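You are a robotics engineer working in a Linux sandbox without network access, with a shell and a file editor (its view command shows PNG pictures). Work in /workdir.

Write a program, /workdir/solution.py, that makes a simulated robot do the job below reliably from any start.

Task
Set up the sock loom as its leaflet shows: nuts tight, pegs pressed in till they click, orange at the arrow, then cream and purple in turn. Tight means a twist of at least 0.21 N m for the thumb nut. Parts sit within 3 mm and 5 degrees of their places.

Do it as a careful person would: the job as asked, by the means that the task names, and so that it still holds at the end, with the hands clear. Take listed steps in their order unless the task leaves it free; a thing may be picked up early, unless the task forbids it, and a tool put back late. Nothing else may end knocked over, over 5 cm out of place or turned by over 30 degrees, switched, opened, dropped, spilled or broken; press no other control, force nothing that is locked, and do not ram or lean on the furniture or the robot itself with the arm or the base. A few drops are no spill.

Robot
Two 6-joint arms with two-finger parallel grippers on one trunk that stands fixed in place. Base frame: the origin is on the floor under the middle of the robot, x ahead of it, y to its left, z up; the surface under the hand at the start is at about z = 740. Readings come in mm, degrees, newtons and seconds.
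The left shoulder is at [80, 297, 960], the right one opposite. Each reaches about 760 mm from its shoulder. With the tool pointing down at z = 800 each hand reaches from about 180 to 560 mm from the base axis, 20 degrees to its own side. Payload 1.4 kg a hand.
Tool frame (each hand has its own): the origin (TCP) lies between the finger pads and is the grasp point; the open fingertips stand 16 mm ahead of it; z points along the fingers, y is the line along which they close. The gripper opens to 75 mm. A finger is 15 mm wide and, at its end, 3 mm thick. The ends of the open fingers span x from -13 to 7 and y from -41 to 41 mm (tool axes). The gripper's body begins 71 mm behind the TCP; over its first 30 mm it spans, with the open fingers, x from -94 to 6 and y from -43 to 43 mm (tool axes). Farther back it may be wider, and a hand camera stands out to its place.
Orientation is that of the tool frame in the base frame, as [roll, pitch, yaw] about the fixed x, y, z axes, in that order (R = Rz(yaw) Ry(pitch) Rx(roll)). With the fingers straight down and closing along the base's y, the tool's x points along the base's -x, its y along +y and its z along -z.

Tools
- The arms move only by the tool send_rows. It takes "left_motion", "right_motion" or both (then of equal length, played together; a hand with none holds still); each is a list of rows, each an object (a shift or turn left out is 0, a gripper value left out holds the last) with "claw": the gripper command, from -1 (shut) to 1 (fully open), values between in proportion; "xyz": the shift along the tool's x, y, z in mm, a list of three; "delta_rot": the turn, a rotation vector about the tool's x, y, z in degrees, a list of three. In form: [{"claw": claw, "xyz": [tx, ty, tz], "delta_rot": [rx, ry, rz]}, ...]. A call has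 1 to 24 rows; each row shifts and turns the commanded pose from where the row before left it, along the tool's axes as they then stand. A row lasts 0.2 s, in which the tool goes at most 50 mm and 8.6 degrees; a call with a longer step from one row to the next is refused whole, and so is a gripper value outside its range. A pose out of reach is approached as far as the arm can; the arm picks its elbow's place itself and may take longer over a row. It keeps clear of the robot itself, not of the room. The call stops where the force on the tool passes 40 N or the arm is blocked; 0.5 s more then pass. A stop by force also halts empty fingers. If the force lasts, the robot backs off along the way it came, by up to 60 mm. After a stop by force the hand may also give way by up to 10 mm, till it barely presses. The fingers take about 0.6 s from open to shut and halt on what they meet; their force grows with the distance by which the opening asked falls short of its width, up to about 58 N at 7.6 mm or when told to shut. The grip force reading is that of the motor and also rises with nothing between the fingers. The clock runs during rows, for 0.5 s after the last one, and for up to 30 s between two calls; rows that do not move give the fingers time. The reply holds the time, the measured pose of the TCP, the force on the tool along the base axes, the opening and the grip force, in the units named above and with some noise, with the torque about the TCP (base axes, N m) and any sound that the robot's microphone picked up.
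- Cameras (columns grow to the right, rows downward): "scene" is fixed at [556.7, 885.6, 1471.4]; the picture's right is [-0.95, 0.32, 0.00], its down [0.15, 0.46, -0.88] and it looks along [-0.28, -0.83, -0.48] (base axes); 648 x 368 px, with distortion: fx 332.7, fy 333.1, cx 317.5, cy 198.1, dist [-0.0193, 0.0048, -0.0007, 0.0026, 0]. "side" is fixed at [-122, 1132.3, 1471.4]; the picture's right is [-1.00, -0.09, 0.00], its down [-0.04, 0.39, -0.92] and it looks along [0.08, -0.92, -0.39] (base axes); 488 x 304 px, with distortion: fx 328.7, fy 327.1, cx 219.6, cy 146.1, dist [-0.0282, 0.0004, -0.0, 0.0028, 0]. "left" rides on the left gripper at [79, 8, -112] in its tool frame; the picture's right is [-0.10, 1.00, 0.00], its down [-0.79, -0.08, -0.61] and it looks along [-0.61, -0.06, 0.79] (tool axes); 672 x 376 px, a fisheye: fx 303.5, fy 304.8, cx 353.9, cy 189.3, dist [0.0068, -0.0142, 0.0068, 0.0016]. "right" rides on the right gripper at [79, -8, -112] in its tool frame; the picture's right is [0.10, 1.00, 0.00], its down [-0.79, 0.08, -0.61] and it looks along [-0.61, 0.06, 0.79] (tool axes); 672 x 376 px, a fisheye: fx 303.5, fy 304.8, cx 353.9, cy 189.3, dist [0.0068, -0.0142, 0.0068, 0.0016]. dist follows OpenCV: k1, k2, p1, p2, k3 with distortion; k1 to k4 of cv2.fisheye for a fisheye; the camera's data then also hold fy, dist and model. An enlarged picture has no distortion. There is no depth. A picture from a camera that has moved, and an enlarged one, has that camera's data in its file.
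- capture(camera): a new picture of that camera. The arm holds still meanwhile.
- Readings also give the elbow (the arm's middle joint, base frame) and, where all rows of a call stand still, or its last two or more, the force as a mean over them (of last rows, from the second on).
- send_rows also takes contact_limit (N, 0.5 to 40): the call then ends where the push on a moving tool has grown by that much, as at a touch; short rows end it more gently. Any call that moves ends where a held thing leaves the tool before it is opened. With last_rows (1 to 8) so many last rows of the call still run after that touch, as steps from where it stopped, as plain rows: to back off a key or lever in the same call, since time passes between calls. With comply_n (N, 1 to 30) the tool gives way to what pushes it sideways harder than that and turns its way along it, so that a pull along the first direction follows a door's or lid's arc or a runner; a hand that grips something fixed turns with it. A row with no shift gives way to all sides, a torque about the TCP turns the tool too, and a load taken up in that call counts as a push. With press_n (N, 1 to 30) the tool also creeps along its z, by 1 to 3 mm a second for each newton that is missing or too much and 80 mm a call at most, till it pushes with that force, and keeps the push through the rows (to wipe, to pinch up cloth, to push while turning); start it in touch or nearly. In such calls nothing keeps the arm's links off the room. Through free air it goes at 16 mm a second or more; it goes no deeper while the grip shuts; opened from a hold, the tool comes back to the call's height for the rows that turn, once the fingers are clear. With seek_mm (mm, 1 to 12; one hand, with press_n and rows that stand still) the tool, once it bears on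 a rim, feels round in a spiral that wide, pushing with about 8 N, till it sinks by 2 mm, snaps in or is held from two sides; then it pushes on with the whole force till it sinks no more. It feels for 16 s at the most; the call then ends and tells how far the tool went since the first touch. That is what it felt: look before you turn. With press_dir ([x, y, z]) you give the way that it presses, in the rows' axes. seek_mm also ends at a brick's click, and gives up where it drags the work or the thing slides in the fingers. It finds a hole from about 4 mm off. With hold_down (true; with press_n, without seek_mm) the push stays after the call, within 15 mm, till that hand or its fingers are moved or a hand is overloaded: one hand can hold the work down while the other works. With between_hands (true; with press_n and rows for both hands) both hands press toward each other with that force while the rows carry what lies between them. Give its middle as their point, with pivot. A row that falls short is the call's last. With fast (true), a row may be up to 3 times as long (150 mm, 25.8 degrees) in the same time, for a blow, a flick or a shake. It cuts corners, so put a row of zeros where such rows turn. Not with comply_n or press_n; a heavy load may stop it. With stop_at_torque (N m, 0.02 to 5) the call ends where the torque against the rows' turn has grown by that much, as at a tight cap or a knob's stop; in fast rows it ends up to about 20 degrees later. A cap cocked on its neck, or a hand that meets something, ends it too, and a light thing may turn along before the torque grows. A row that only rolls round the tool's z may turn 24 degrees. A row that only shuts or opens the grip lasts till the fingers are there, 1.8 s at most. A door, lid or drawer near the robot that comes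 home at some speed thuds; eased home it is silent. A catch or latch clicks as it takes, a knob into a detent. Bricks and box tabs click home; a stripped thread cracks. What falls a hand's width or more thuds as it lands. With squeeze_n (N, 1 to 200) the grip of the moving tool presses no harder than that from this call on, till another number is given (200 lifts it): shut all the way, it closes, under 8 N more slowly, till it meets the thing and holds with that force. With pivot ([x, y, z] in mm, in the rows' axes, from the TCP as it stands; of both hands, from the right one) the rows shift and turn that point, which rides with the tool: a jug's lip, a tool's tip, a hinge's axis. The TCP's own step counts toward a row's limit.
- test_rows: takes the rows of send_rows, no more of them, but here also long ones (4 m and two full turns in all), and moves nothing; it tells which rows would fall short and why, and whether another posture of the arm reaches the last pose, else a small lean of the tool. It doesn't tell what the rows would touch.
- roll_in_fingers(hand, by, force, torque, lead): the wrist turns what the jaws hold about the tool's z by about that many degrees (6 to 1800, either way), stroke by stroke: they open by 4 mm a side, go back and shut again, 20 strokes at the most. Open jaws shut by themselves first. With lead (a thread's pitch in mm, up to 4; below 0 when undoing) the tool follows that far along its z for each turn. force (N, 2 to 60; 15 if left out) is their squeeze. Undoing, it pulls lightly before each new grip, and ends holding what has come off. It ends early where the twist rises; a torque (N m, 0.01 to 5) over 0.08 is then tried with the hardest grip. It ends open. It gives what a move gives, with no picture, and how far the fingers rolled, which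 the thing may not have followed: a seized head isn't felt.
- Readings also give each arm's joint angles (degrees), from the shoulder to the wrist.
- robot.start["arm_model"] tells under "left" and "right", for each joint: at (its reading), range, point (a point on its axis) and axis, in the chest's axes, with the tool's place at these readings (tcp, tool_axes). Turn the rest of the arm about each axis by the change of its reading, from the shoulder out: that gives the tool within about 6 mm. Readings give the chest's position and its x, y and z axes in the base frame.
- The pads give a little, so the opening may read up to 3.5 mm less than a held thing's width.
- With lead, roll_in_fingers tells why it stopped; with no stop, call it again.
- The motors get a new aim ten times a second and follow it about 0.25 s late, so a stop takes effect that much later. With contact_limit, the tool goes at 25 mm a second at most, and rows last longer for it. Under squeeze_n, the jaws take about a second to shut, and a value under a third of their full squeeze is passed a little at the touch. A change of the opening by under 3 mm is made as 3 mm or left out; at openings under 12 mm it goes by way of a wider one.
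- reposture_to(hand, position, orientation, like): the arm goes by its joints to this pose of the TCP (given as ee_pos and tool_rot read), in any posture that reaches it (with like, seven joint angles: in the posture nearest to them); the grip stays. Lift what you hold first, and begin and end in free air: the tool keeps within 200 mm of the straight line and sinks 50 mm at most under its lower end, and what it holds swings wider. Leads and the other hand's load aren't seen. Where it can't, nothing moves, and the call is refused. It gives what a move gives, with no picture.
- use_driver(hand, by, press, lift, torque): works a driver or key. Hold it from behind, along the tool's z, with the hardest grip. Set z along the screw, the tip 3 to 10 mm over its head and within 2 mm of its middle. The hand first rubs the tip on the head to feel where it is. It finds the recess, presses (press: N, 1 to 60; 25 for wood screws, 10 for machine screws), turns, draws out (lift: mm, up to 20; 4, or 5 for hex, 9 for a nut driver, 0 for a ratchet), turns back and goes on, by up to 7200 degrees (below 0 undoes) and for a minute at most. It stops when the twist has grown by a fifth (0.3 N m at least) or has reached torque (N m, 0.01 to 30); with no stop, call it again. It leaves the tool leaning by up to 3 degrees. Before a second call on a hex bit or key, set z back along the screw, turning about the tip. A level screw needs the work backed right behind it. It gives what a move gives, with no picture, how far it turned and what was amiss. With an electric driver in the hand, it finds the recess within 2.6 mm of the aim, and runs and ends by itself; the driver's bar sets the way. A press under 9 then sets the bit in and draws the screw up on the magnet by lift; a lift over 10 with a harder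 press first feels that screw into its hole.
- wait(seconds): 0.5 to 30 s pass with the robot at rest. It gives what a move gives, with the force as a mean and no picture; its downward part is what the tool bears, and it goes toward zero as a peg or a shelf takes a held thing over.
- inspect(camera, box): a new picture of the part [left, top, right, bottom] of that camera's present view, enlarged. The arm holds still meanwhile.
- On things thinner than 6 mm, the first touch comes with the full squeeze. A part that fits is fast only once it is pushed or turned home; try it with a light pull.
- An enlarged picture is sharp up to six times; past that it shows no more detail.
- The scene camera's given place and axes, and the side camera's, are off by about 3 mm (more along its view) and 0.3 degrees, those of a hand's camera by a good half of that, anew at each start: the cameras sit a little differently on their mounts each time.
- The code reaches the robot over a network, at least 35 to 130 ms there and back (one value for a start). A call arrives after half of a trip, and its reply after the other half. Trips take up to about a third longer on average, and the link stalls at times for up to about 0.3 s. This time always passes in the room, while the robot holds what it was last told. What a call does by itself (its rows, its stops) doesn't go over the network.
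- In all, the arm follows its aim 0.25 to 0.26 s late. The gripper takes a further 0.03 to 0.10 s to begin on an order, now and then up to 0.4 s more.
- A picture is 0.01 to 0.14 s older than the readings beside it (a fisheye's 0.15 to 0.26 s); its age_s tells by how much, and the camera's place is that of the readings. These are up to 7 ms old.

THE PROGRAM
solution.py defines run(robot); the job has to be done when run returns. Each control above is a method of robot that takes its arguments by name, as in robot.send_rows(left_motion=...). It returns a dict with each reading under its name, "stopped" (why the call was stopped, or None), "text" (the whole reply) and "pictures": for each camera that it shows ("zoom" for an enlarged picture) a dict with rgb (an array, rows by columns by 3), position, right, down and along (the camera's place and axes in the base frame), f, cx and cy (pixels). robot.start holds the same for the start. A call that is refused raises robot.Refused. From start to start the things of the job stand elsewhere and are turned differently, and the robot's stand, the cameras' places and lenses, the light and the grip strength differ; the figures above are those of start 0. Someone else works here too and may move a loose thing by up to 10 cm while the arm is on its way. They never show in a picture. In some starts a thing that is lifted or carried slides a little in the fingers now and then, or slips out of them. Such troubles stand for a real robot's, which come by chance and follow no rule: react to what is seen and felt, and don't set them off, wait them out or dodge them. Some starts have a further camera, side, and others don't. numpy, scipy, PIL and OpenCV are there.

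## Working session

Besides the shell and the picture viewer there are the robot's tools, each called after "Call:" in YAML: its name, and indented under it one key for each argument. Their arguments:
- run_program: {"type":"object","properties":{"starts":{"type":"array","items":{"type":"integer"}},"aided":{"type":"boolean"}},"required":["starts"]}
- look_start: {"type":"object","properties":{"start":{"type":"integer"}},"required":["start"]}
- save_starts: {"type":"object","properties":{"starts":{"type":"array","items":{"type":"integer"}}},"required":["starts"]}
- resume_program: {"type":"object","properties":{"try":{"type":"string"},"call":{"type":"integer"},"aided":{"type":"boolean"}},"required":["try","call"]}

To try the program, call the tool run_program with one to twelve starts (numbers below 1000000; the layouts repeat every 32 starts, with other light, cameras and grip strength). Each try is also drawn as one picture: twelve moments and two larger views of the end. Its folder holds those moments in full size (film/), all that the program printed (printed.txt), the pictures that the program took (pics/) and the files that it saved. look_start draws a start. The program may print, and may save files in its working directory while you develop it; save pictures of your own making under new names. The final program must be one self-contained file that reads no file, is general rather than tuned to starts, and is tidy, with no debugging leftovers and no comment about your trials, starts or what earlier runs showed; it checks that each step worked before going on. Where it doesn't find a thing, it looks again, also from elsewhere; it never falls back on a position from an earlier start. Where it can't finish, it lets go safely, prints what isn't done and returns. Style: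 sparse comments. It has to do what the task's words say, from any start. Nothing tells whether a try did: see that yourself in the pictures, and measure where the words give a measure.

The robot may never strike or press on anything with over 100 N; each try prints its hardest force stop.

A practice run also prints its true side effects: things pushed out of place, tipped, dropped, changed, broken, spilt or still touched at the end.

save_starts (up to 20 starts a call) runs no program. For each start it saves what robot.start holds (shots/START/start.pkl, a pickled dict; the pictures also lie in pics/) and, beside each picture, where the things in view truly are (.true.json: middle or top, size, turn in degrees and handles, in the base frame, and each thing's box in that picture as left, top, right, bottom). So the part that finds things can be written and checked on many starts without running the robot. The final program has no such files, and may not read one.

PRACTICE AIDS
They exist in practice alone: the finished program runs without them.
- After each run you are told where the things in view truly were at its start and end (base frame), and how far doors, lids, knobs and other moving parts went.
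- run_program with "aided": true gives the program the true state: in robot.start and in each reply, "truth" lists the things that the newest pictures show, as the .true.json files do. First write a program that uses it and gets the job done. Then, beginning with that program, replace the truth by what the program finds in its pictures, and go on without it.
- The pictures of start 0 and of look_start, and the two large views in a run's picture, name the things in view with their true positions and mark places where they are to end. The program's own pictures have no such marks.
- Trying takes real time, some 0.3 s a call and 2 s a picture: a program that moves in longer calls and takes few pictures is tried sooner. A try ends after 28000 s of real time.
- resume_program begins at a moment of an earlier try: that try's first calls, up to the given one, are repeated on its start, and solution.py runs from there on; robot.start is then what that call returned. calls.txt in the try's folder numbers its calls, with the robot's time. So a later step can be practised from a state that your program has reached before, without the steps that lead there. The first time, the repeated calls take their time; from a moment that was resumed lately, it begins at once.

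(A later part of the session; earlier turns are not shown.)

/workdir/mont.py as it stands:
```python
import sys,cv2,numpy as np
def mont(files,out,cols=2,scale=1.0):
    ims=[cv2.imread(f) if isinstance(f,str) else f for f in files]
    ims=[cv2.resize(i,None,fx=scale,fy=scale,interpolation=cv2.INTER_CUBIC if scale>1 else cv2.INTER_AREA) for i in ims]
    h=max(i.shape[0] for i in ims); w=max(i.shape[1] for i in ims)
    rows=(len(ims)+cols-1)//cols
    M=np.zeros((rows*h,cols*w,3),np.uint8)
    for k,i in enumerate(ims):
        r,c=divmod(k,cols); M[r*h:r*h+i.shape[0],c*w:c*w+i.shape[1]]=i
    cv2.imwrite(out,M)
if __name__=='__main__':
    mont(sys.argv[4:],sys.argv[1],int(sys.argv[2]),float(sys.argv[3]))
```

```bash
cd /workdir && cat src/e_arm.py
```

```text
# ---------------------------------------------------------------- arms

BAND = np.array([0.45, 1.2, 1.05, 0.9, 1.0, 0.8])
LAG = np.array([0.42, 0.07, 0.05, 0.06, 0.17, 0.12])
STIFFNESS = np.array([80.0, 80, 80, 10, 10, 10])
JITTER = np.array([0.1, 0.13, 0.13, 0.13, 0.15, 0.15])
SLOP = np.array([0.07, 0.05, 0.05, 0.08, 0.12, 0.15])
SUBSETS = np.array([[k >> j & 1 for j in range(6)] for k in range(1, 64)], bool)
WIDE = (170, 20, 540, 300)
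PARK = np.array([-25.0, -8, 100, 72, 90, 0])


def to_rows(P, R):
    back = R[:-1].transpose(0, 2, 1)
    shifts, turns = apply(back, np.diff(P, axis=0)), np.degrees(logm(back @ R[1:]))
    return [{'xyz': s.tolist(), 'delta_rot': t.tolist()} for s, t in zip(shifts, turns)]


class Arm:
    """One arm: learns its own errors from pictures, and leads each joint's command by its friction band."""

    def __init__(self, robot, hand, things):
        self.robot, self.hand, self.things = robot, hand, things
        self.errors, self.cov = np.zeros(len(ERROR_SD)), np.diag(ERROR_SD ** 2)
        self.slop = np.zeros(6)
        self.edge = np.array([-BAND, BAND]) * (1 + LAG)
        self.mount = camera_mount(hand)
        self.cmd, self.held, self.heard, self.tint = None, None, '', np.zeros(2)
        self.read(robot.start)

    def read(self, reply):
        h = self.hand
        q = ik(h, np.array(reply[h + '_ee_pos']), Rotation.from_euler('xyz', reply[h + '_tool_rot'], degrees=True).as_matrix())
        coarse = np.delete(np.array(reply[h + '_joint angles'], float), 2)
        self.motor = q if np.all(np.abs(q - coarse) < 0.5) else coarse
        self.q = self.motor if self.cmd is None else self.motor + LAG * np.clip(self.motor - self.cmd, -BAND, BAND)
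        self.opening, self.twist = reply[h + '_width'], reply[h + '_torque'][2]
        self.heard += ' '.join(line for line in reply['text'].split('\n') if 'heard' in line)
        return reply

    def pose(self, q=None):
        return true_pose(self.hand, (self.q if q is None else q) + self.slop, self.errors)

    def joints(self, p, R):
        q = np.broadcast_to(self.q, np.shape(p)[:-1] + (6,))
        for _ in range(5):
            (true_p, true_R), (read_p, read_R) = self.pose(q), fk(self.hand, q)
            turn = read_R @ np.swapaxes(true_R, -1, -2)
            q = ik(self.hand, read_p + apply(turn, p - true_p), turn @ R)
        return q

    def base(self):
        return foot(self.hand) + self.errors[ORIGIN] - LOOM_GUESS

    def margin(self, q):
        return np.minimum((q - Q_LO) * [1, 1, 0.5, 1, 1, 1], Q_HI - q).min(-1)

    def clearance(self, p, R, opening=None):
        P = place(p, R, hand_points(self.opening if opening is None else opening))
        x, y, _ = self.errors[ORIGIN] - LOOM_GUESS
        tall = np.vstack([BACKDROP, (x - 200, x + 180, y - 440, y + 440, 893)])
        return np.minimum(np.minimum(box_gap(P, GROUND), box_gap(P, tall) - 8), bead_gap(P, self.things)).min(-1)

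    def load_clearance(self, p, R):
        if self.held is None:
            return np.full(np.shape(p)[:-1], np.inf)
        spheres = self.held.beads()
        P = place(p, R, spheres[:, :3])
        return (np.minimum(box_gap(P, np.vstack([GROUND, BACKDROP])), bead_gap(P, self.things)) - spheres[:, 3]).min(-1)

    # -- moving

    def sync(self):
        p, R = fk(self.hand, self.motor)
        self.cmd = self.motor.copy()
        angles = Rotation.from_matrix(R).as_euler('xyz', degrees=True)
        self.read(self.robot.reposture_to(hand=self.hand, position=p.tolist(), orientation=angles.tolist()))

    def play(self, commands, rest=3, claw=None, learn=False, slack=7, **options):
        commands = np.vstack([self.cmd, commands])
        fine, before = [self.cmd], self.q
        for a, b in zip(commands, commands[1:]):
            trial = to_rows(*fk(self.hand, np.linspace(a, b, 9)))
            pace = 8 * max(max(norm(row['xyz']) / 42, norm(row['delta_rot']) / 8) for row in trial)
            fine += list(np.linspace(a, b, int(max(pace, np.abs(b - a).max() / 12)) + 2)[1:])
        fine = np.array(fine + [commands[-1]] * rest)
        rows = to_rows(*fk(self.hand, fine))
        if claw is not None:
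            rows[0]['claw'] = float(np.clip(claw / 37.5 - 1, -1, 1))
        for i in range(0, len(rows), 24):
            reply = self.robot.send_rows(**{self.hand + '_motion': rows[i:i + 24]}, **options)
            self.cmd = fine[min(i + 24, len(rows))]
            self.read(reply)
            if reply['stopped']:
                self.cmd = self.motor.copy()
                raise Trouble(reply['stopped'])
        lead, moved = self.cmd - self.q, self.q - before
        if np.abs(lead).max() > slack:
            self.sync()
            raise Trouble('the arm fell short of its aim')
        for edge, way in zip(self.edge, (-1, 1)):
            free = (moved * way > 0.25) & (lead * way > 0.4 * BAND) & (lead * way < 2 * BAND)
            edge += 0.3 * learn * free * (lead - edge)

    def follow(self, path, strain=0.0, **options):
        lead, last, commands = np.clip(self.cmd - self.q, *1.3 * self.edge), self.q, []
        for q, extra in zip(path, np.broadcast_to(strain, np.shape(path))):
            moving = np.abs(q - last) > 0.15
            lead = np.where(moving, np.where(q > last, self.edge[1], self.edge[0]), lead)
            last = np.where(moving, q, last)
            commands.append(np.clip(last + lead + extra, Q_LO - [0, 0, 3, 0, 0, 0], Q_HI))
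        self.play(commands, learn=not np.any(strain), **options)

    def line(self, p, R=None, step=15, **options):
        p0, R0 = self.pose()
        turn = np.zeros(3) if R is None else logm(R0.T @ R)
        count = int(max(norm(p - p0) / step, np.degrees(norm(turn)) / 6)) + 1
        t = np.arange(1, count + 1)[:, None] / count
        self.follow(self.joints(p0 + (p - p0) * t, R0 @ expm(turn * t)), **options)

    def raised(self, q, height):
        p, R = self.pose(q)
        up = self.joints(p + height * UP, R)
        return up if self.margin(up) > 0 else q - np.array([0, 1, 0, -0.4, 0, 0]) * height / 7

    def travel(self, goal, **options):
        """Goes to these joint angles on the lowest way that keeps the hand and its load clear."""
        def room(path):
            p, R = self.pose(path)
            return np.minimum(self.clearance(p, R), self.load_clearance(p, R))

        best, t = None, np.linspace(0, 1, 16)[:, None]
        ends = np.minimum(room(np.array([self.q, goal])), 14)
        for first, second in ((0, 0), (25, 0), (0, 25), (25, 25), (60, 25), (25, 60), (60, 60), (110, 110), (170, 170)):
            way = [self.q, self.raised(self.q, first), self.raised(goal, second), goal]
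            path = np.vstack([a + (b - a) * t for a, b in zip(way, way[1:])])
            wanted = np.minimum(14, (ends - 2 + 0.8 * norm(path[:, None] - [self.q, goal], axis=2)).min(1))
            spare = (room(path) - wanted).min()
            if best is None or spare > best[0]:
                best = spare, [q for q, used in zip(way[1:], (first, second, True)) if used]
            if spare > 0:
                break
        self.follow(best[1], **options)

    def miss(self, p, R, point):
        now_p, now_R = self.pose()
        return np.r_[p + R @ point - now_p - now_R @ point, np.degrees(logm(R @ now_R.T))]

    def settle(self, p, R, point=np.zeros(3), tol=0.8, weights=(1, 1, 1, 0.4, 0.4, 0.4), tries=6):
        """Nudges as few joints as will do until the tool's point is within tol of its goal."""
        weights = np.array(weights, float)
        for _ in range(tries):
            miss = self.miss(p, R, point) * weights
            if norm(miss[:3]) < tol and norm(miss[3:]) < 1.5 * tol:
                break
            P, A = self.pose(self.q + 0.1 * np.eye(7, 6, -1))
            P = P + A @ point
            J = np.hstack([P[1:] - P[0], np.degrees(logm(A[1:] @ A[0].T))]).T * 10 * weights[:, None]
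            B = J * SUBSETS[:, None]
            back = B.transpose(0, 2, 1)
            steps = apply(np.linalg.inv(back @ B + 0.01 * np.eye(6)), back @ miss)
            lead = self.cmd - self.q
            taut = lead * np.sign(steps) > 0.55 * BAND
            scatter = ((B * (JITTER * np.where(taut, 1.0, 1.5))[:, None]) ** 2).sum((1, 2))
            cost = ((miss - steps @ J.T) ** 2).sum(1) + scatter
            k = cost.argmin()
            if cost[k] > miss @ miss:
                break
            edge = np.where(steps[k] > 0, self.edge[1], self.edge[0])
            edge = np.where(taut[k], np.where(np.abs(steps[k]) < 0.6, lead, (lead + edge) / 2), edge).clip(*1.3 * self.edge)
            count = int(np.abs(J @ steps[k])[:3].max() / 6) + 1
            t = np.arange(1, count + 1)[:, None] / count
            self.play(np.where(SUBSETS[k], self.q + edge + steps[k] * t, self.cmd), rest=2, learn=True)
        return self.miss(p, R, point)

    def strain(self, point, force, torque=np.zeros(3)):
        """How far the commands must lead the joints for the tool's point to bear this force and torque."""
        p, R, pivots, axes, _ = chain(self.hand, self.motor)
        moments = [a @ (np.cross(p + R @ point - at, force) / 1000 + torque) for at, a in zip(pivots, axes)]
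        return np.degrees(np.array(moments) / STIFFNESS)

    def push(self, point, force):
        lead = self.strain(point, -force * UP)
        self.play([self.motor + lead + np.clip(lead / 0.5, -1, 1) * BAND], rest=2, slack=40)

    def rise(self, height, step=6):
        self.line(self.pose()[0] + height * UP, step=step)

    def grip(self, opening, squeeze=200):
        self.play([self.cmd], rest=1, claw=opening, squeeze_n=squeeze)

    def tip(self):
        p, R = self.pose()
        return p + R @ self.held.foot()

    def upright(self, R):
        """The orientation nearest to R in which the held thing's axis is vertical."""
        axis = R @ self.held.R[:, 2]
        return expm(unit(np.cross(axis, UP) + 1e-9) * np.arccos(min(axis[2], 1.0))) @ R

    # -- looking

    def picture(self, box):
        reply = self.robot.inspect(camera=self.hand, box=[int(v) for v in box])
        return View(reply['pictures']['zoom'], self.mount, self.opening)

    def look(self):
        view = self.picture(WIDE)
        self.locate(view)
        self.tint = view.balance(self.tint)
        return view

    def zoom(self, points, pad=12):
        """An enlarged view of these points of the scene, placed as the last look placed the arm."""
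        p, R = self.pose()
        lens = self.robot.start['pictures'][self.hand]
        X = ((points - p) @ R - self.mount[0]) @ self.mount[1]
        off = norm(X[:, :2], axis=1, keepdims=True) + 1e-9
        uv = X[:, :2] / off * np.arctan2(off, X[:, 2:]) * lens['f'] + [lens['cx'], lens['cy']]
        half = np.maximum(np.ptp(uv, axis=0) / 2 + pad * lens['f'] / X[:, 2].min(), (50, 40))
        middle = (uv.min(0) + uv.max(0)) / 2
        box = np.clip(np.r_[middle - half, middle + half], 0, lens['rgb'].shape[1::-1] * 2)
        view = self.picture(box.astype(int))
        view.pos, view.axes = p + R @ self.mount[0], R @ self.mount[1]
        view.balance(self.tint)
        return view

    def measure(self, swings=(0,)):
        """Finds how the held thing lies in the fingers, trying it swung by these angles about the closing line."""
        p, R = self.pose()
        guesses = [self.held.moved(self.held.p, rot('y', swing) @ self.held.R).carried(p, R) for swing in swings]
        view = self.zoom(np.vstack([guess.beads()[:, :3] for guess in guesses]), 14)
        turn_sd = (4, 12, 4) if self.held.kind == 'peg' else (2, 4, 2)
        found = max((fit(view, guess, (2, 1, 2), turn_sd, (5, 3, 1.5, 0.8, 0.5, 0.4), R) for guess in guesses), key=lambda t: t.score)
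        if found.score > 0.55:
            self.held = found.within(p, R)
        return found.score

    def locate(self, view):
        """Places the view by the kit's holes and corrects the arm's errors with it (iterated Kalman update)."""
        count = len(self.errors)
        prior = np.r_[self.errors, np.zeros(6)]
        cov = np.diag(np.r_[np.zeros(count), SLOP ** 2])
        cov[:count, :count] = self.cov + np.diag(BOARD_DRIFT ** 2)

        def linearise(x):
            X = x + 0.01 * np.eye(count + 7, count + 6, -1)
            p, R = true_pose(self.hand, self.q + X[:, count:], X[:, :count])
            pos, axes = p + R @ self.mount[0], R @ self.mount[1]
            view.pos, view.axes = pos[0], axes[0]
            return np.hstack([pos[1:] - pos[0], logm(axes[1:] @ axes[0].T)]).T / 0.01

        G, x = linearise(prior), prior
        spots, post = dark_spots(view), G @ cov @ G.T
        score, pairs = match_holes(view, 2 * post, spots)
        if len(spots) >= 5 and 2 * len(pairs) < len(spots):
            shoved = cov + np.diag(np.r_[40 * BOARD_DRIFT, np.zeros(6)] ** 2)
            other = match_holes(view, G @ shoved @ G.T, spots)
            if other[0] > score + 15 and len(other[1]) >= 5:
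                cov, (score, pairs) = shoved, other
        seen, holes = np.array(pairs if score > 12 else [], int).reshape(-1, 2).T
        for reach in (0, 0, 0, 0, 4, 2.5, 1.2, 0.8):
            J, r = hole_misfit(view, spots[seen, :2], HOLES[holes])
            Je, re = edge_misfit(view, post, reach) if reach else (J[:0], r[:0])
            C, d, step = G @ cov @ G.T, G @ (x - prior), np.zeros(6)
            for width in (2 * reach, reach, reach / 2, 0):
                weight = 1 / (1 + ((re - Je @ step) / max(width, 0.6)) ** 2) ** 2
                A, b = J.T @ J + Je.T * weight @ Je, J.T @ r + Je.T * weight @ re
                pull = np.linalg.solve(np.eye(6) + A @ C, b + A @ d)
                step = C @ pull - d
            x, gain = prior + cov @ G.T @ pull, np.linalg.solve(np.eye(6) + A @ C, A)
            post, shrink = C - C @ gain @ C, cov @ G.T @ gain @ G @ cov
            G = linearise(x)
        view.holes, view.edges, view.cov = len(holes), int(weight.sum()), post
        self.errors, self.slop, self.cov = x[:count], x[count:], (cov - (shrink + shrink.T) / 2)[:count, :count]

    def align_camera(self, views):
        """Finds where the camera sits on its mount from the outline of the open fingers, which all views share."""
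        slopes = [np.hypot(*np.gradient(np.log(view.rgb + 14).mean(2))) * 2 for view in views]
        edges = np.median([slope / (slope + 0.2) for slope in slopes], 0).astype(np.float32)
        side = np.vstack([np.linspace(a, b, 8)[1:-1] for a, b in zip(FINGER_OUTLINE, FINGER_OUTLINE[1:])]) + [0, self.opening / 2, 0]
        points, view, shift = np.vstack([side, side * [1, -1, 1]]), views[0], np.zeros(3)
        view.pos, view.axes = self.mount
        for step in (1.2, 0.4, 0.12):
            trials = shift + step * np.stack(grid(*[range(-4, 5)] * 3), -1)
            shift = trials[sample(edges, view.project(points - trials[:, None])).mean(1).argmax()]
        self.mount = self.mount[0] + shift, self.mount[1]
        self.errors[AT_TOOL] -= shift

    def viewpoint(self, target, distance, rng):
        yaw, lean, side = grid(np.arange(-135, 136, 15), np.arange(-24, 49, 8), (-30, -15, 0, 15, 30))
        R = tool(yaw, lean, side)
        sight = unit([-0.3, 0, 1])
        p = target - R @ (self.mount[0] + distance * sight)
        q = self.joints(p, R)
        slant = np.degrees(np.arccos(-(R @ sight)[:, 2]))
        cost = slant + 0.1 * np.abs(q - self.q).max(1) + 0.2 * np.abs(side) + rng.uniform(0, 5, len(q))
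        order = [k for k in np.argsort(cost) if self.margin(q[k]) > 4][:150]
        clear = np.nonzero(self.clearance(p[order], R[order]) > 16)[0] if order else []
        return q[order[clear[0]]] if len(clear) else None

    def calibrate(self):
        s = SIDE[self.hand]
        views = []
        for x, y in ((-70, 190), (-70, 110), (-130, 220), (-30, 260), (-130, 120)):
            self.line(np.array([x, s * y, 950.0]), tool(0, 10), step=40)
            views.append(self.look())
            if views[-1].holes >= 7:
                break
        else:
            raise Trouble('the loom is not to be seen')
        for (x, y, z), yaw, lean, side in (((-40, 130, 880), -40, 25, 0), ((-70, 260, 870), 10, 10, 15), ((-10, 240, 870), 60, 30, -10)):
            q = self.joints(np.array([x, s * y, z], float), tool(s * yaw, lean, s * side))
            self.travel(np.clip(q, Q_LO + [0, 0, 15, 3, 3, 3], Q_HI - 3))
            views.append(self.look())
        self.align_camera(views)
```

```bash
cd /workdir && cat src/f_plan.py; cat dbg.py dbg2.py dv.py
```

```text
# ---------------------------------------------------------------- planning

LEANS = np.arange(-45.0, 66, 5)
PEG_LEANS = np.arange(-5.0, 51, 5)
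PEG_PAD = np.array([0.0, 0, 9])
WALLS = np.array([edge for box in RACKS + RAILS[:1] + [MAT] for edge in list(rim(*box))[::3]
                  if min(floor_at(edge[:3] - 2 * edge[3:] + d * np.cross(UP, edge[3:])) for d in (-12, 12)) == box[4]
                  and floor_at(edge[:3] + 3 * edge[3:]) < box[4] - 10 and on_table(edge[:3], 20)])
Grasp = namedtuple('Grasp', 'p R opening twist by_head cost')


def penalty(value, bad, good):
    return np.where(value < bad, np.inf, 10 * ramp(value, good, bad) ** 2)


def effort(arm, p, R, opening, lifts=(4, 12, 26)):
    """The cost of lowering the hand to each of these poses; endless where it is out of reach or blocked."""
    cost = np.full(len(p), np.inf)
    ok = np.nonzero(norm((p - apply(R, TCP) - arm.base())[:, :2], axis=1) < 620)[0]
    if len(ok):
        cost[ok] = penalty(np.minimum(arm.margin(arm.joints(p[ok], R[ok])), arm.margin(arm.joints(p[ok] + 25 * UP, R[ok])) + 2), 2, 12)
    gap, opening = np.full(len(p), np.inf), np.broadcast_to(opening, len(p))
    for lift in (None,) + lifts:
        ok = np.nonzero(np.isfinite(cost) & (gap > 0.3))[0]
        if len(ok):
            found = arm.clearance(p[ok] + (lift or 0) * UP, R[ok], opening[ok])
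            gap[ok] = np.minimum(gap[ok], 3.5 + 2 * found if lift is None else found)
    return cost + penalty(gap, 0.3, 4.5)


def pad_point(lean, height, shift=0.0):
    """The spot on the pads that lies this high above the fingertips' lowest corner."""
    x = np.interp(lean, (-45, 0, 45), (-6, -0.5, 1.9)) + shift
    a = np.radians(lean)
    return np.stack([x, 0 * x, 16 - (height - np.where(lean > 0, 6 - x, x + 7) * np.abs(np.sin(a))) / np.cos(a)], -1)


def swing(held):
    """The lean of the tool at which the held peg hangs straight down."""
    return np.degrees(np.arctan2(-held.R[0, 2], -held.R[2, 2]))


def grasps(thing, direct):
    """Ways to take the thing: those from which it can be fitted, or all. A twisted one turns it as the fingers shut."""
    frame, centre, around = thing.R, thing.p, range(-180, 180, 15)
    if thing.standing():
        rows = [grid([0], around, [0], PEG_LEANS, [0], (23, 31), [8], [0])]
    elif thing.kind == 'peg':
        across = unit(np.cross(thing.R[:, 2], UP))
        frame = np.array([-thing.R[:, 2], across, np.cross(across, thing.R[:, 2])]).T
        rows = [grid([0], (0, 180), [0], LEANS, (-10, 0, 10), (20, 27), (5.8, 4.4), [0])]
        if not direct:
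            rows += [grid((15, 23), (0, 180), (-35, -20, 0, 20, 35), LEANS[::2], [0], (19, 26, 38), (6, 4.4), [0]),
                     grid([19.8], (90, -90), [0], LEANS, [0], (59, 67), (6, 4.4), (-3, 0, 3))]
    elif thing.kind == 'bridge':
        centre = thing.at(0, 0, -6)
        rows = [grid((-6, 4, 14, 24), (0, 180), [0], LEANS, [0], (51, 60), (4.5, 3), [0])]
        if not direct:
            rows += [grid((-10, 5, 20, 35, 50), (0, 180), (-35, -20, 0, 20, 35), LEANS[::2], [0], (51, 60, 75), (4.5, 3), [0])]
    else:
        centre = thing.at(0, 0, -5)
        rows = [grid([0], around, [0], LEANS[4:-2], [0], (36, 45), [6.5], [0])]
    along, yaw, twist, lean, side, opening, height, shift = np.hstack(rows)
    R = frame @ tool(yaw + twist, lean, side)
    pad = pad_point(lean, height - opening / 2 * np.abs(np.sin(np.radians(side))), shift)
    if thing.standing():
        pad[:] = PEG_PAD
    cost = ((lean - 10) / 25) ** 2 + 0.25 * np.abs(side) + 1.5 * (height.max() - height) + (twist / 12) ** 2 + 0.4 * np.abs(shift)
    p = centre + along[:, None] * frame[:, 0] - apply(R, pad)
    return Grasp(p, R, opening, twist, (along == 0) & (thing.kind == 'peg'), cost)


def some(grasp, which):
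    return Grasp(*(values[which] for values in grasp))


def apart(grasp, p, R):
    """How unlike the pose each grasp is; 1 is about 10 mm or 10 degrees."""
    return norm(grasp.p - p, axis=-1) / 10 + norm(grasp.R - R, axis=(-2, -1)) * 4


def in_hand(thing, grasp):
    turn = rot('z', grasp.twist)
    middle = grasp.p + grasp.R @ PEG_PAD
    return thing.moved(middle + turn @ (thing.p - middle), turn @ thing.R).within(grasp.p, grasp.R)


def insertions(arm, holes, head, leans):
    """Costs and yaws, by hole and lean, of pressing in a peg held by its head; a long lever strains the wrist."""
    k, lean, off = grid(range(len(holes)), leans, range(-60, 61, 12))
    hole = np.array(holes)[k.astype(int)]
    yaw = heading(hole - arm.base()) + off
    R = tool(yaw, lean)
    lever = norm(apply(R, TCP + head + 74 * UP)[:, :2], axis=1)
    cost = effort(arm, hole - PEG_COLLAR * UP - apply(R, head), R, 25, (0, 14)) + (lever / 50) ** 2 + (off / 40) ** 2
    cost, yaw = (v.reshape(len(holes), len(leans), -1) for v in (cost + ((8 - lean).clip(0) / 7) ** 2, yaw))
    return cost.min(2), np.take_along_axis(yaw, cost.argmin(2)[..., None], 2)[..., 0]


def swipe_costs(costs):
    """Costs by lean where the lean comes from a swipe, and so is some degrees off."""
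    padded = np.pad(costs, 1, constant_values=np.inf)
    return costs + 0.5 * np.minimum(np.maximum(padded[:-2], padded[2:]) - np.minimum(costs, 99), 12).clip(0)


def seatings(kind, stud):
    """Poses, with costs, in which a bridge or nut may be set onto a stud."""
    if kind == 'bridge':
        return [(stud - 14 * UP + 0.38 * tilt * UP, rot('y', -tilt) @ rot('z', -90 * np.sign(stud[1])), 0.8 * tilt) for tilt in (0, 3, 6, 9)]
    return [(stud + 7 * UP, rot('z', yaw), 0.0) for yaw in range(0, 360, 30)]


def fitter(arm, colour, places):
    """Gives the function that tells the cost of getting a thing from each grasp into the best of these places."""
    def rigid(thing, grasp):
        costs = []
        for p, R, cost in (seating for stud in places for seating in seatings(thing.kind, stud)):
            turn = R @ thing.R.T
            costs.append(cost + effort(arm, p + (grasp.p - thing.p) @ turn.T, turn @ grasp.R, grasp.opening, (4, 14)))
        return np.min(costs, 0)

    def swung(thing, grasp):
        way = -thing.R[:, 2] @ grasp.R
        b = np.degrees(np.arctan2(way[:, 0], way[:, 2]))
        as_is = np.interp(b, PEG_LEANS, by_lean.clip(0, 999), 999, 999)
        swiped = (swipe_costs(by_lean) + 4 + (np.abs(b[:, None] - PEG_LEANS) / 50) ** 2).min(1)
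        return np.minimum(np.where(as_is < 99, as_is, np.inf), swiped + penalty(np.minimum(b + 100, 112 - b), 0, 30))

    if colour not in PEG_COLOURS:
        return rigid
    by_lean = insertions(arm, places, PEG_PAD, PEG_LEANS)[0].min(0)
    return swung


def strokes(arm, top):
    """The longest run of hand poses in which the arm can turn a nut clockwise, and the pads' spot on it."""
    best, yaws = (0, None, None), heading(top - arm.base()) + np.arange(110, -111, -10)
    for lean in range(0, 41, 5):
        R, pad = tool(yaws, lean), pad_point(lean, 6.5)
        fine = np.r_[False, effort(arm, top - 5 * UP - R @ pad, R, 42, (4,)) < 6, False]
        for start, end in np.nonzero(np.diff(fine))[0].reshape(-1, 2):
            merit = min(end - start - 1, 18) * (1 - lean / 70)
            if merit > best[0]:
                best = merit, R[start:end], pad
    return best


def plan_swipe(arm, goal):
    """A path on which a wall swings the lightly held peg towards the goal lean; returns it with the swing it gives."""
    b = swing(arm.held)
    s = np.sign(goal - b)
    k, lean = grid(range(len(WALLS)), np.arange(-60, 66, 5))
    first, last = s * (lean - b), np.maximum(s * (lean - goal), -22)
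    k, lean, first, last = (v[(first < 56) & (first > last + 2) & (first > -10)] for v in (k.astype(int), lean, first, last))
    tip, out = WALLS[k, :3] - 7 * UP, WALLS[k, 3:]
    R = tool(heading(-s * out), lean)

    def hand(angle, pick=slice(None)):
        a = np.radians(angle)[:, None]
        off = np.where(a > 0, 4 * np.cos(a), 4 / np.cos(a) - 7 * np.tan(a))
        return tip[pick] + (off - PEG_TIP * np.sin(a)) * out[pick] - PEG_TIP * np.cos(a) * UP - R[pick] @ arm.held.p

    room = np.min([bead_gap(tip + d * out + 0.6 * d * UP, arm.things) for d in (4, 16, 28)], 0)
    cost = penalty(room, 9, 16) + (first.clip(30) - 30) ** 2 / 120 + 0.25 * (last - s * (lean - goal)) + (last.clip(None, 0) / 14) ** 2
    cost += 3 * (tip[:, 2] < MAT_Z) + norm(tip - arm.pose()[0], axis=1) / 150
    for p in (hand(first) + 7 * out, hand(last), hand((first + last) / 2)):
        ok = np.isfinite(cost)
        cost[ok] += effort(arm, p[ok], R[ok], 26, (0,)) / 2
    if not np.isfinite(cost).any():
        raise Trouble('no wall is in reach to swing the peg against')
    k = cost.argmin()
    angles = np.linspace(first[k], last[k], int((first[k] - last[k]) / 5) + 2)
    return hand(angles, k), R[k], out[k], lean[k] - s * last[k] - b


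def resting(held, by_head):
    """An orientation of the tool for laying the thing down, and the thing's pose in the hand once it lies."""
    if held.kind != 'peg':
        return held.R.T, held
    if abs(held.R[1, 2]) > 0.7:
        return tool(0, 20), held
    b = swing(held)
    way = 1 if b < 5 else -1
    lean = b + 90 * way
    if by_head:
        lean = np.clip(15, *sorted((lean, b + 45 * way)))
    return tool(0, lean), held.moved(held.p, rot('y', lean - 90 * way - b) @ held.R)


def rests(arm, held, by_head, opening):
    """Free spots on the mat where the arm can lay down what it holds: costs, hand poses and the thing as it lies."""
    R, held = resting(held, by_head)
    spots = np.vstack([np.stack(grid(range(-175, -79, 24), range(-216, 217, 27), [MAT_Z]), -1),
                       np.stack(grid((-150, -100, -50, 0), (-375, 375), [MAT_Z]), -1),
                       np.stack(grid([95], range(-216, 217, 54), [MAT_Z]), -1)])
    k, yaw = grid(range(len(spots)), range(0, 360, 20))
    R = rot('z', yaw) @ R
    p = spots[k.astype(int)] - apply(R, held.middle())
    spheres = held.beads()
    P = place(p, R, spheres[:, :3])
    lift = np.maximum(MAT_Z + 0.3 - (P[..., 2] - spheres[:, 3]).min(1), MAT_Z + 0.8 - place(p, R, hand_points(opening))[..., 2].min(1))
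    p, P = p + lift[:, None] * UP, P + lift[:, None, None] * UP
    room = (np.minimum(box_gap(P, GROUND[2:]), bead_gap(P, arm.things)) - spheres[:, 3]).min(1)
    room = np.minimum(room, np.minimum(P[..., 0].min(1) - MAT[0], MAT[3] - np.abs(P[..., 1]).max(1)))
    cost = penalty(room, 5, 20) / 2
    ok = np.isfinite(cost)
    cost[ok] += effort(arm, p[ok], R[ok], opening)
    return cost, p, R, held
# ---- debugging layer
import pickle, time, re
np.set_printoptions(precision=1, suppress=True, linewidth=170)
NVIEW=[0]; TAG=['']; LAST={}; VERBOSE=1
def _picture(self, box):
    r=self.robot.inspect(camera=self.hand, box=[int(v) for v in box]); pic=r['pictures']['zoom']
    view=View(pic,self.mount,self.opening); LAST['pic']=(pic,r.get('truth')); view.n=NVIEW[0]; NVIEW[0]+=1
    return view
Arm.picture=_picture
def _logged(f):
    def g(self,*a,**k):
        p,R=self.pose(); view=f(self,*a,**k); p1,R1=self.pose(); pic,truth=LAST['pic']
        d=dict(n=view.n,tag=TAG[0],hand=self.hand,f=pic['f'],cx=pic['cx'],cy=pic['cy'],pos=view.pos,axes=view.axes,tool=(p1,R1),before=(p,R),opening=self.opening,holes=getattr(view,'holes',-1),tint=self.tint,mount=self.mount,edges=getattr(view,'edges',-1),
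               q=self.q,motor=self.motor,cmd=self.cmd,errors=self.errors,truth=truth,t=LAST.get('t'),things=[(t.kind,t.colour,t.p,t.R,t.score) for t in self.things],
               held=None if self.held is None else (self.held.kind,self.held.colour,self.held.p,self.held.R,self.held.score))
        with open('views.pkl','ab') as fh: pickle.dump(d,fh)
        if VERBOSE>1 and d['holes']>=0: print('  view',view.n,TAG[0],self.hand,'holes',view.holes,'edges',getattr(view,'edges',0),'jump',p1-p,'%.2f'%np.degrees(norm(logm(R1@R.T))))
        return view
    return g
Arm.look=_logged(Arm.look); Arm.zoom=_logged(Arm.zoom)
def note(view,things):
    with open('extra.pkl','ab') as fh: pickle.dump((view.n,[(t.kind,t.colour,t.p,t.R,t.score) for t in things]),fh)
_read=Arm.read
def read(self,reply):
    LAST['t']=reply['time_s']; self.reply=reply
    odd=[l for l in reply['text'].split('\n') if l and not re.match(r'(left|right)_(ee_pos|tool_rot|ft_force|torque|width|grasp_force|joint angles|elbow): [^a-z]*$|chest|time_s|(left|right)_mean force|(left|right) joints allow',l)]
    if odd and reply['time_s']>0 and VERBOSE: print('      ! t%.0f'%reply['time_s'],*odd)
    return _read(self,reply)
Arm.read=read
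def info(a,tag,*more):
    r=a.reply;h=a.hand;p,R=a.pose()
    print(tag,'t%.1f'%r['time_s'],p,'F',np.array(r[h+'_ft_force']),'e',a.cmd-a.motor,'w',a.opening,r[h+'_grasp_force'],*more)
# ---- job tracing
import traceback
def T(): return 't%.0f'%LAST.get('t',0)
def deg(R):
    y=heading(R[:,1])-90; Q=rot('z',-y)@R
    return 'yaw %.0f lean %.0f side %.0f'%((y+180)%360-180,np.degrees(np.arctan2(Q[0,2],-Q[2,2])),np.degrees(np.arcsin(R[2,1])))
def desc(t): return '%s%s %s h%.0f e%.0f s%.2f'%(t.colour,' STAND' if t.standing() else '',t.middle(),heading(-t.R[:,2] if t.kind=='peg' else t.R[:,0]),np.degrees(np.arcsin(t.R[2,2 if t.kind=='peg' else 0])),t.score)
def wrap(cls,name,before=None,after=None):
    f=getattr(cls,name)
    def g(self,*a,**k):
        old=TAG[0]
        if cls is Job and name!='observe': TAG[0]=name
        if before: before(self,*a,**k)
        try: r=f(self,*a,**k)
        finally: TAG[0]=old
        if after: after(self,r,*a,**k)
        return r
    setattr(cls,name,g)
def held(a):
    h=a.held; return 'p %s b %.1f side %.1f'%(h.p,swing(h),np.degrees(np.arcsin(-h.R[1,2]))) if h.kind=='peg' else 'p %s'%h.p
wrap(Job,'pick',lambda s,arm,t,g,f:print(T(),'PICK' if f else 'CARRY',arm.hand,desc(t),deg(g.R),'open %d tw %d cost %.1f'%(g.opening,g.twist,g.cost),'head' if g.by_head else '','v%d'%NVIEW[0]),
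     lambda s,r,arm,t,g,f:print('   got w %.1f'%arm.opening,held(arm),'' if apart(s.grasp,g.p,g.R)<1 else 'replanned '+deg(s.grasp.R)))
wrap(Job,'swipe',lambda s,goal:print('   swipe to',goal,'from %.0f'%swing(s.arm.held)))
_ps=plan_swipe
def plan_swipe(arm,goal):
    r=_ps(arm,goal); print('      wall',r[0][-1],deg(r[1]),'gain %.0f n %d'%(r[3],len(r[0]))); return r
wrap(Arm,'measure',None,lambda a,r,*x:print('      measure %.2f'%r,held(a),'v%d'%(NVIEW[0]-1)))
def pre_enter(s,hole,yaw,aside):
    look=s.arm.look
    def l(): LAST['rel']=s.arm.tip()-hole; del s.arm.look; return look()
    s.arm.look=l
wrap(Job,'enter',pre_enter,lambda s,r,hole,yaw,aside:print('   enter',hole,'yaw %.0f aside %.1f'%(yaw,aside),'read',rot('z',-yaw)@LAST['rel'],'seen',rot('z',-yaw)@(s.arm.tip()-hole),'IN' if r else 'miss'))
def pre_push(a,point,force): LAST['F']=max(LAST.get('F',0),force)
wrap(Arm,'push',pre_push)
wrap(Job,'press',lambda s:LAST.update(F=0),lambda s,r:print('   press F',LAST['F'],'depth %.1f'%(s.arm.tip()[2]-RAIL_Z),'snap' in s.arm.heard,'OK' if r else 'FAIL'))
wrap(Job,'lay',None,lambda s,r,f:print('   laid',deg(s.arm.pose()[1]),s.arm.pose()[0]))
wrap(Job,'fit_on_stud',None,lambda s,r,f:print('   on stud',deg(s.arm.pose()[1]),T()))
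wrap(Job,'tighten',lambda s,stud:(LAST.update(tw=[]),print(T(),'tighten',stud)),lambda s,r,stud:print('   tight',s.arm.hand,deg(s.arm.pose()[1]),len(LAST['tw']),np.array(LAST['tw'][-14:]).round(2).tolist()))
wrap(Arm,'follow',None,lambda a,r,*x,**k:LAST['tw'].append(a.twist) if k.get('slack')==10 else None)
wrap(Job,'survey',None,lambda s,r,*a:print(T(),'survey',{c:len(s.loose(c)) for c in list(PLACES)+[None]},'v%d'%NVIEW[0]))
wrap(Job,'recover',lambda s:print('   recover',T(),s.arm.pose()[0],'w',s.arm.opening,'v%d'%NVIEW[0]))
wrap(Job,'fit_peg')
def logged_things(s,r):
    with open('after.pkl','ab') as fh: pickle.dump((r.n,[(t.kind,t.colour,t.p,t.R,t.score) for t in s.things]),fh)
wrap(Job,'observe',None,logged_things)
def summary(s,r): print('END',T(),'open',{c:len(s.open_places(c)) for c in PLACES},'tight',len(s.tight),'fails',len(s.failed),'cpu %.0f'%time.process_time())
wrap(Job,'work',None,summary)
import sys,pickle,glob,cv2,numpy as np
from mont import mont
import importlib.util
def module():
    src=''.join(open(f).read() for f in sorted(glob.glob('/workdir/src/*.py')))
    open('/workdir/v/sol_mod.py','w').write(src); sys.path.insert(0,'/workdir/v'); import sol_mod; return sol_mod
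def load(run):
    V=[];f=open(f'/workdir/runs/{run}/views.pkl','rb')
    while True:
        try: V.append(pickle.load(f))
        except EOFError: break
    F=sorted(glob.glob(f'/workdir/runs/{run}/pics/*zoom*.png'),key=lambda s:int(s.split('/')[-1].split('_')[0]))
    for d,n in zip(V,F): d['file']=n
    try:
        f=open(f'/workdir/runs/{run}/extra.pkl','rb')
        while True:
            n,T=pickle.load(f); V[n].setdefault('extra',[]).extend(T)
    except (EOFError,FileNotFoundError): pass
    try:
        f=open(f'/workdir/runs/{run}/after.pkl','rb')
        while True:
            n,T=pickle.load(f); V[n]['things']=T
    except (EOFError,FileNotFoundError): pass
    for d in V:
        if d.get('held'):
            k,c,p,R,s=d['held'];P,Q=d['tool'];d['things']=d['things']+[(k,c,P+Q@p,Q@R,s)]
    return V
def view(S,d):
    d=dict(d);d['rgb']=cv2.imread(d['file'])[...,::-1]
    v=S.View(d,d.get('mount') or S.camera_mount(d['hand']),d['opening']);v.pos,v.axes=d['pos'],d['axes'];v.raw=d['rgb'][...,::-1].copy();return v
def draw(S,v,im,things,col=(0,255,0)):
    for k,c,p,R,s in things:
        for part in S.SHAPES[k]:
            uv=v.project(S.place(p,R,part))
            if np.abs(uv).max()<3000: cv2.polylines(im,[cv2.convexHull((uv*8).astype(np.int32))],True,col,1,cv2.LINE_AA,3)
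if __name__=='__main__':
    S=module();V=load(sys.argv[1]);ims=[]
    for i in sys.argv[4:]:
        d=V[int(i.rstrip('te'))];v=view(S,d);im=v.raw
        if i.endswith('t'): draw(S,v,im,d['things']+d.get('extra',[]))
        if i.endswith('e'): draw(S,v,im,d.get('extra',[]))
        if d.get('mask'): im[v.free<.5]//=2
        im=im[::-1,::-1].copy();cv2.putText(im,'%s %s'%(i,d['tag']),(10,30),0,1,(0,0,255),2);ims.append(im)
    mont(ims,'/workdir/v/a.png',int(sys.argv[2]),float(sys.argv[3]))
```

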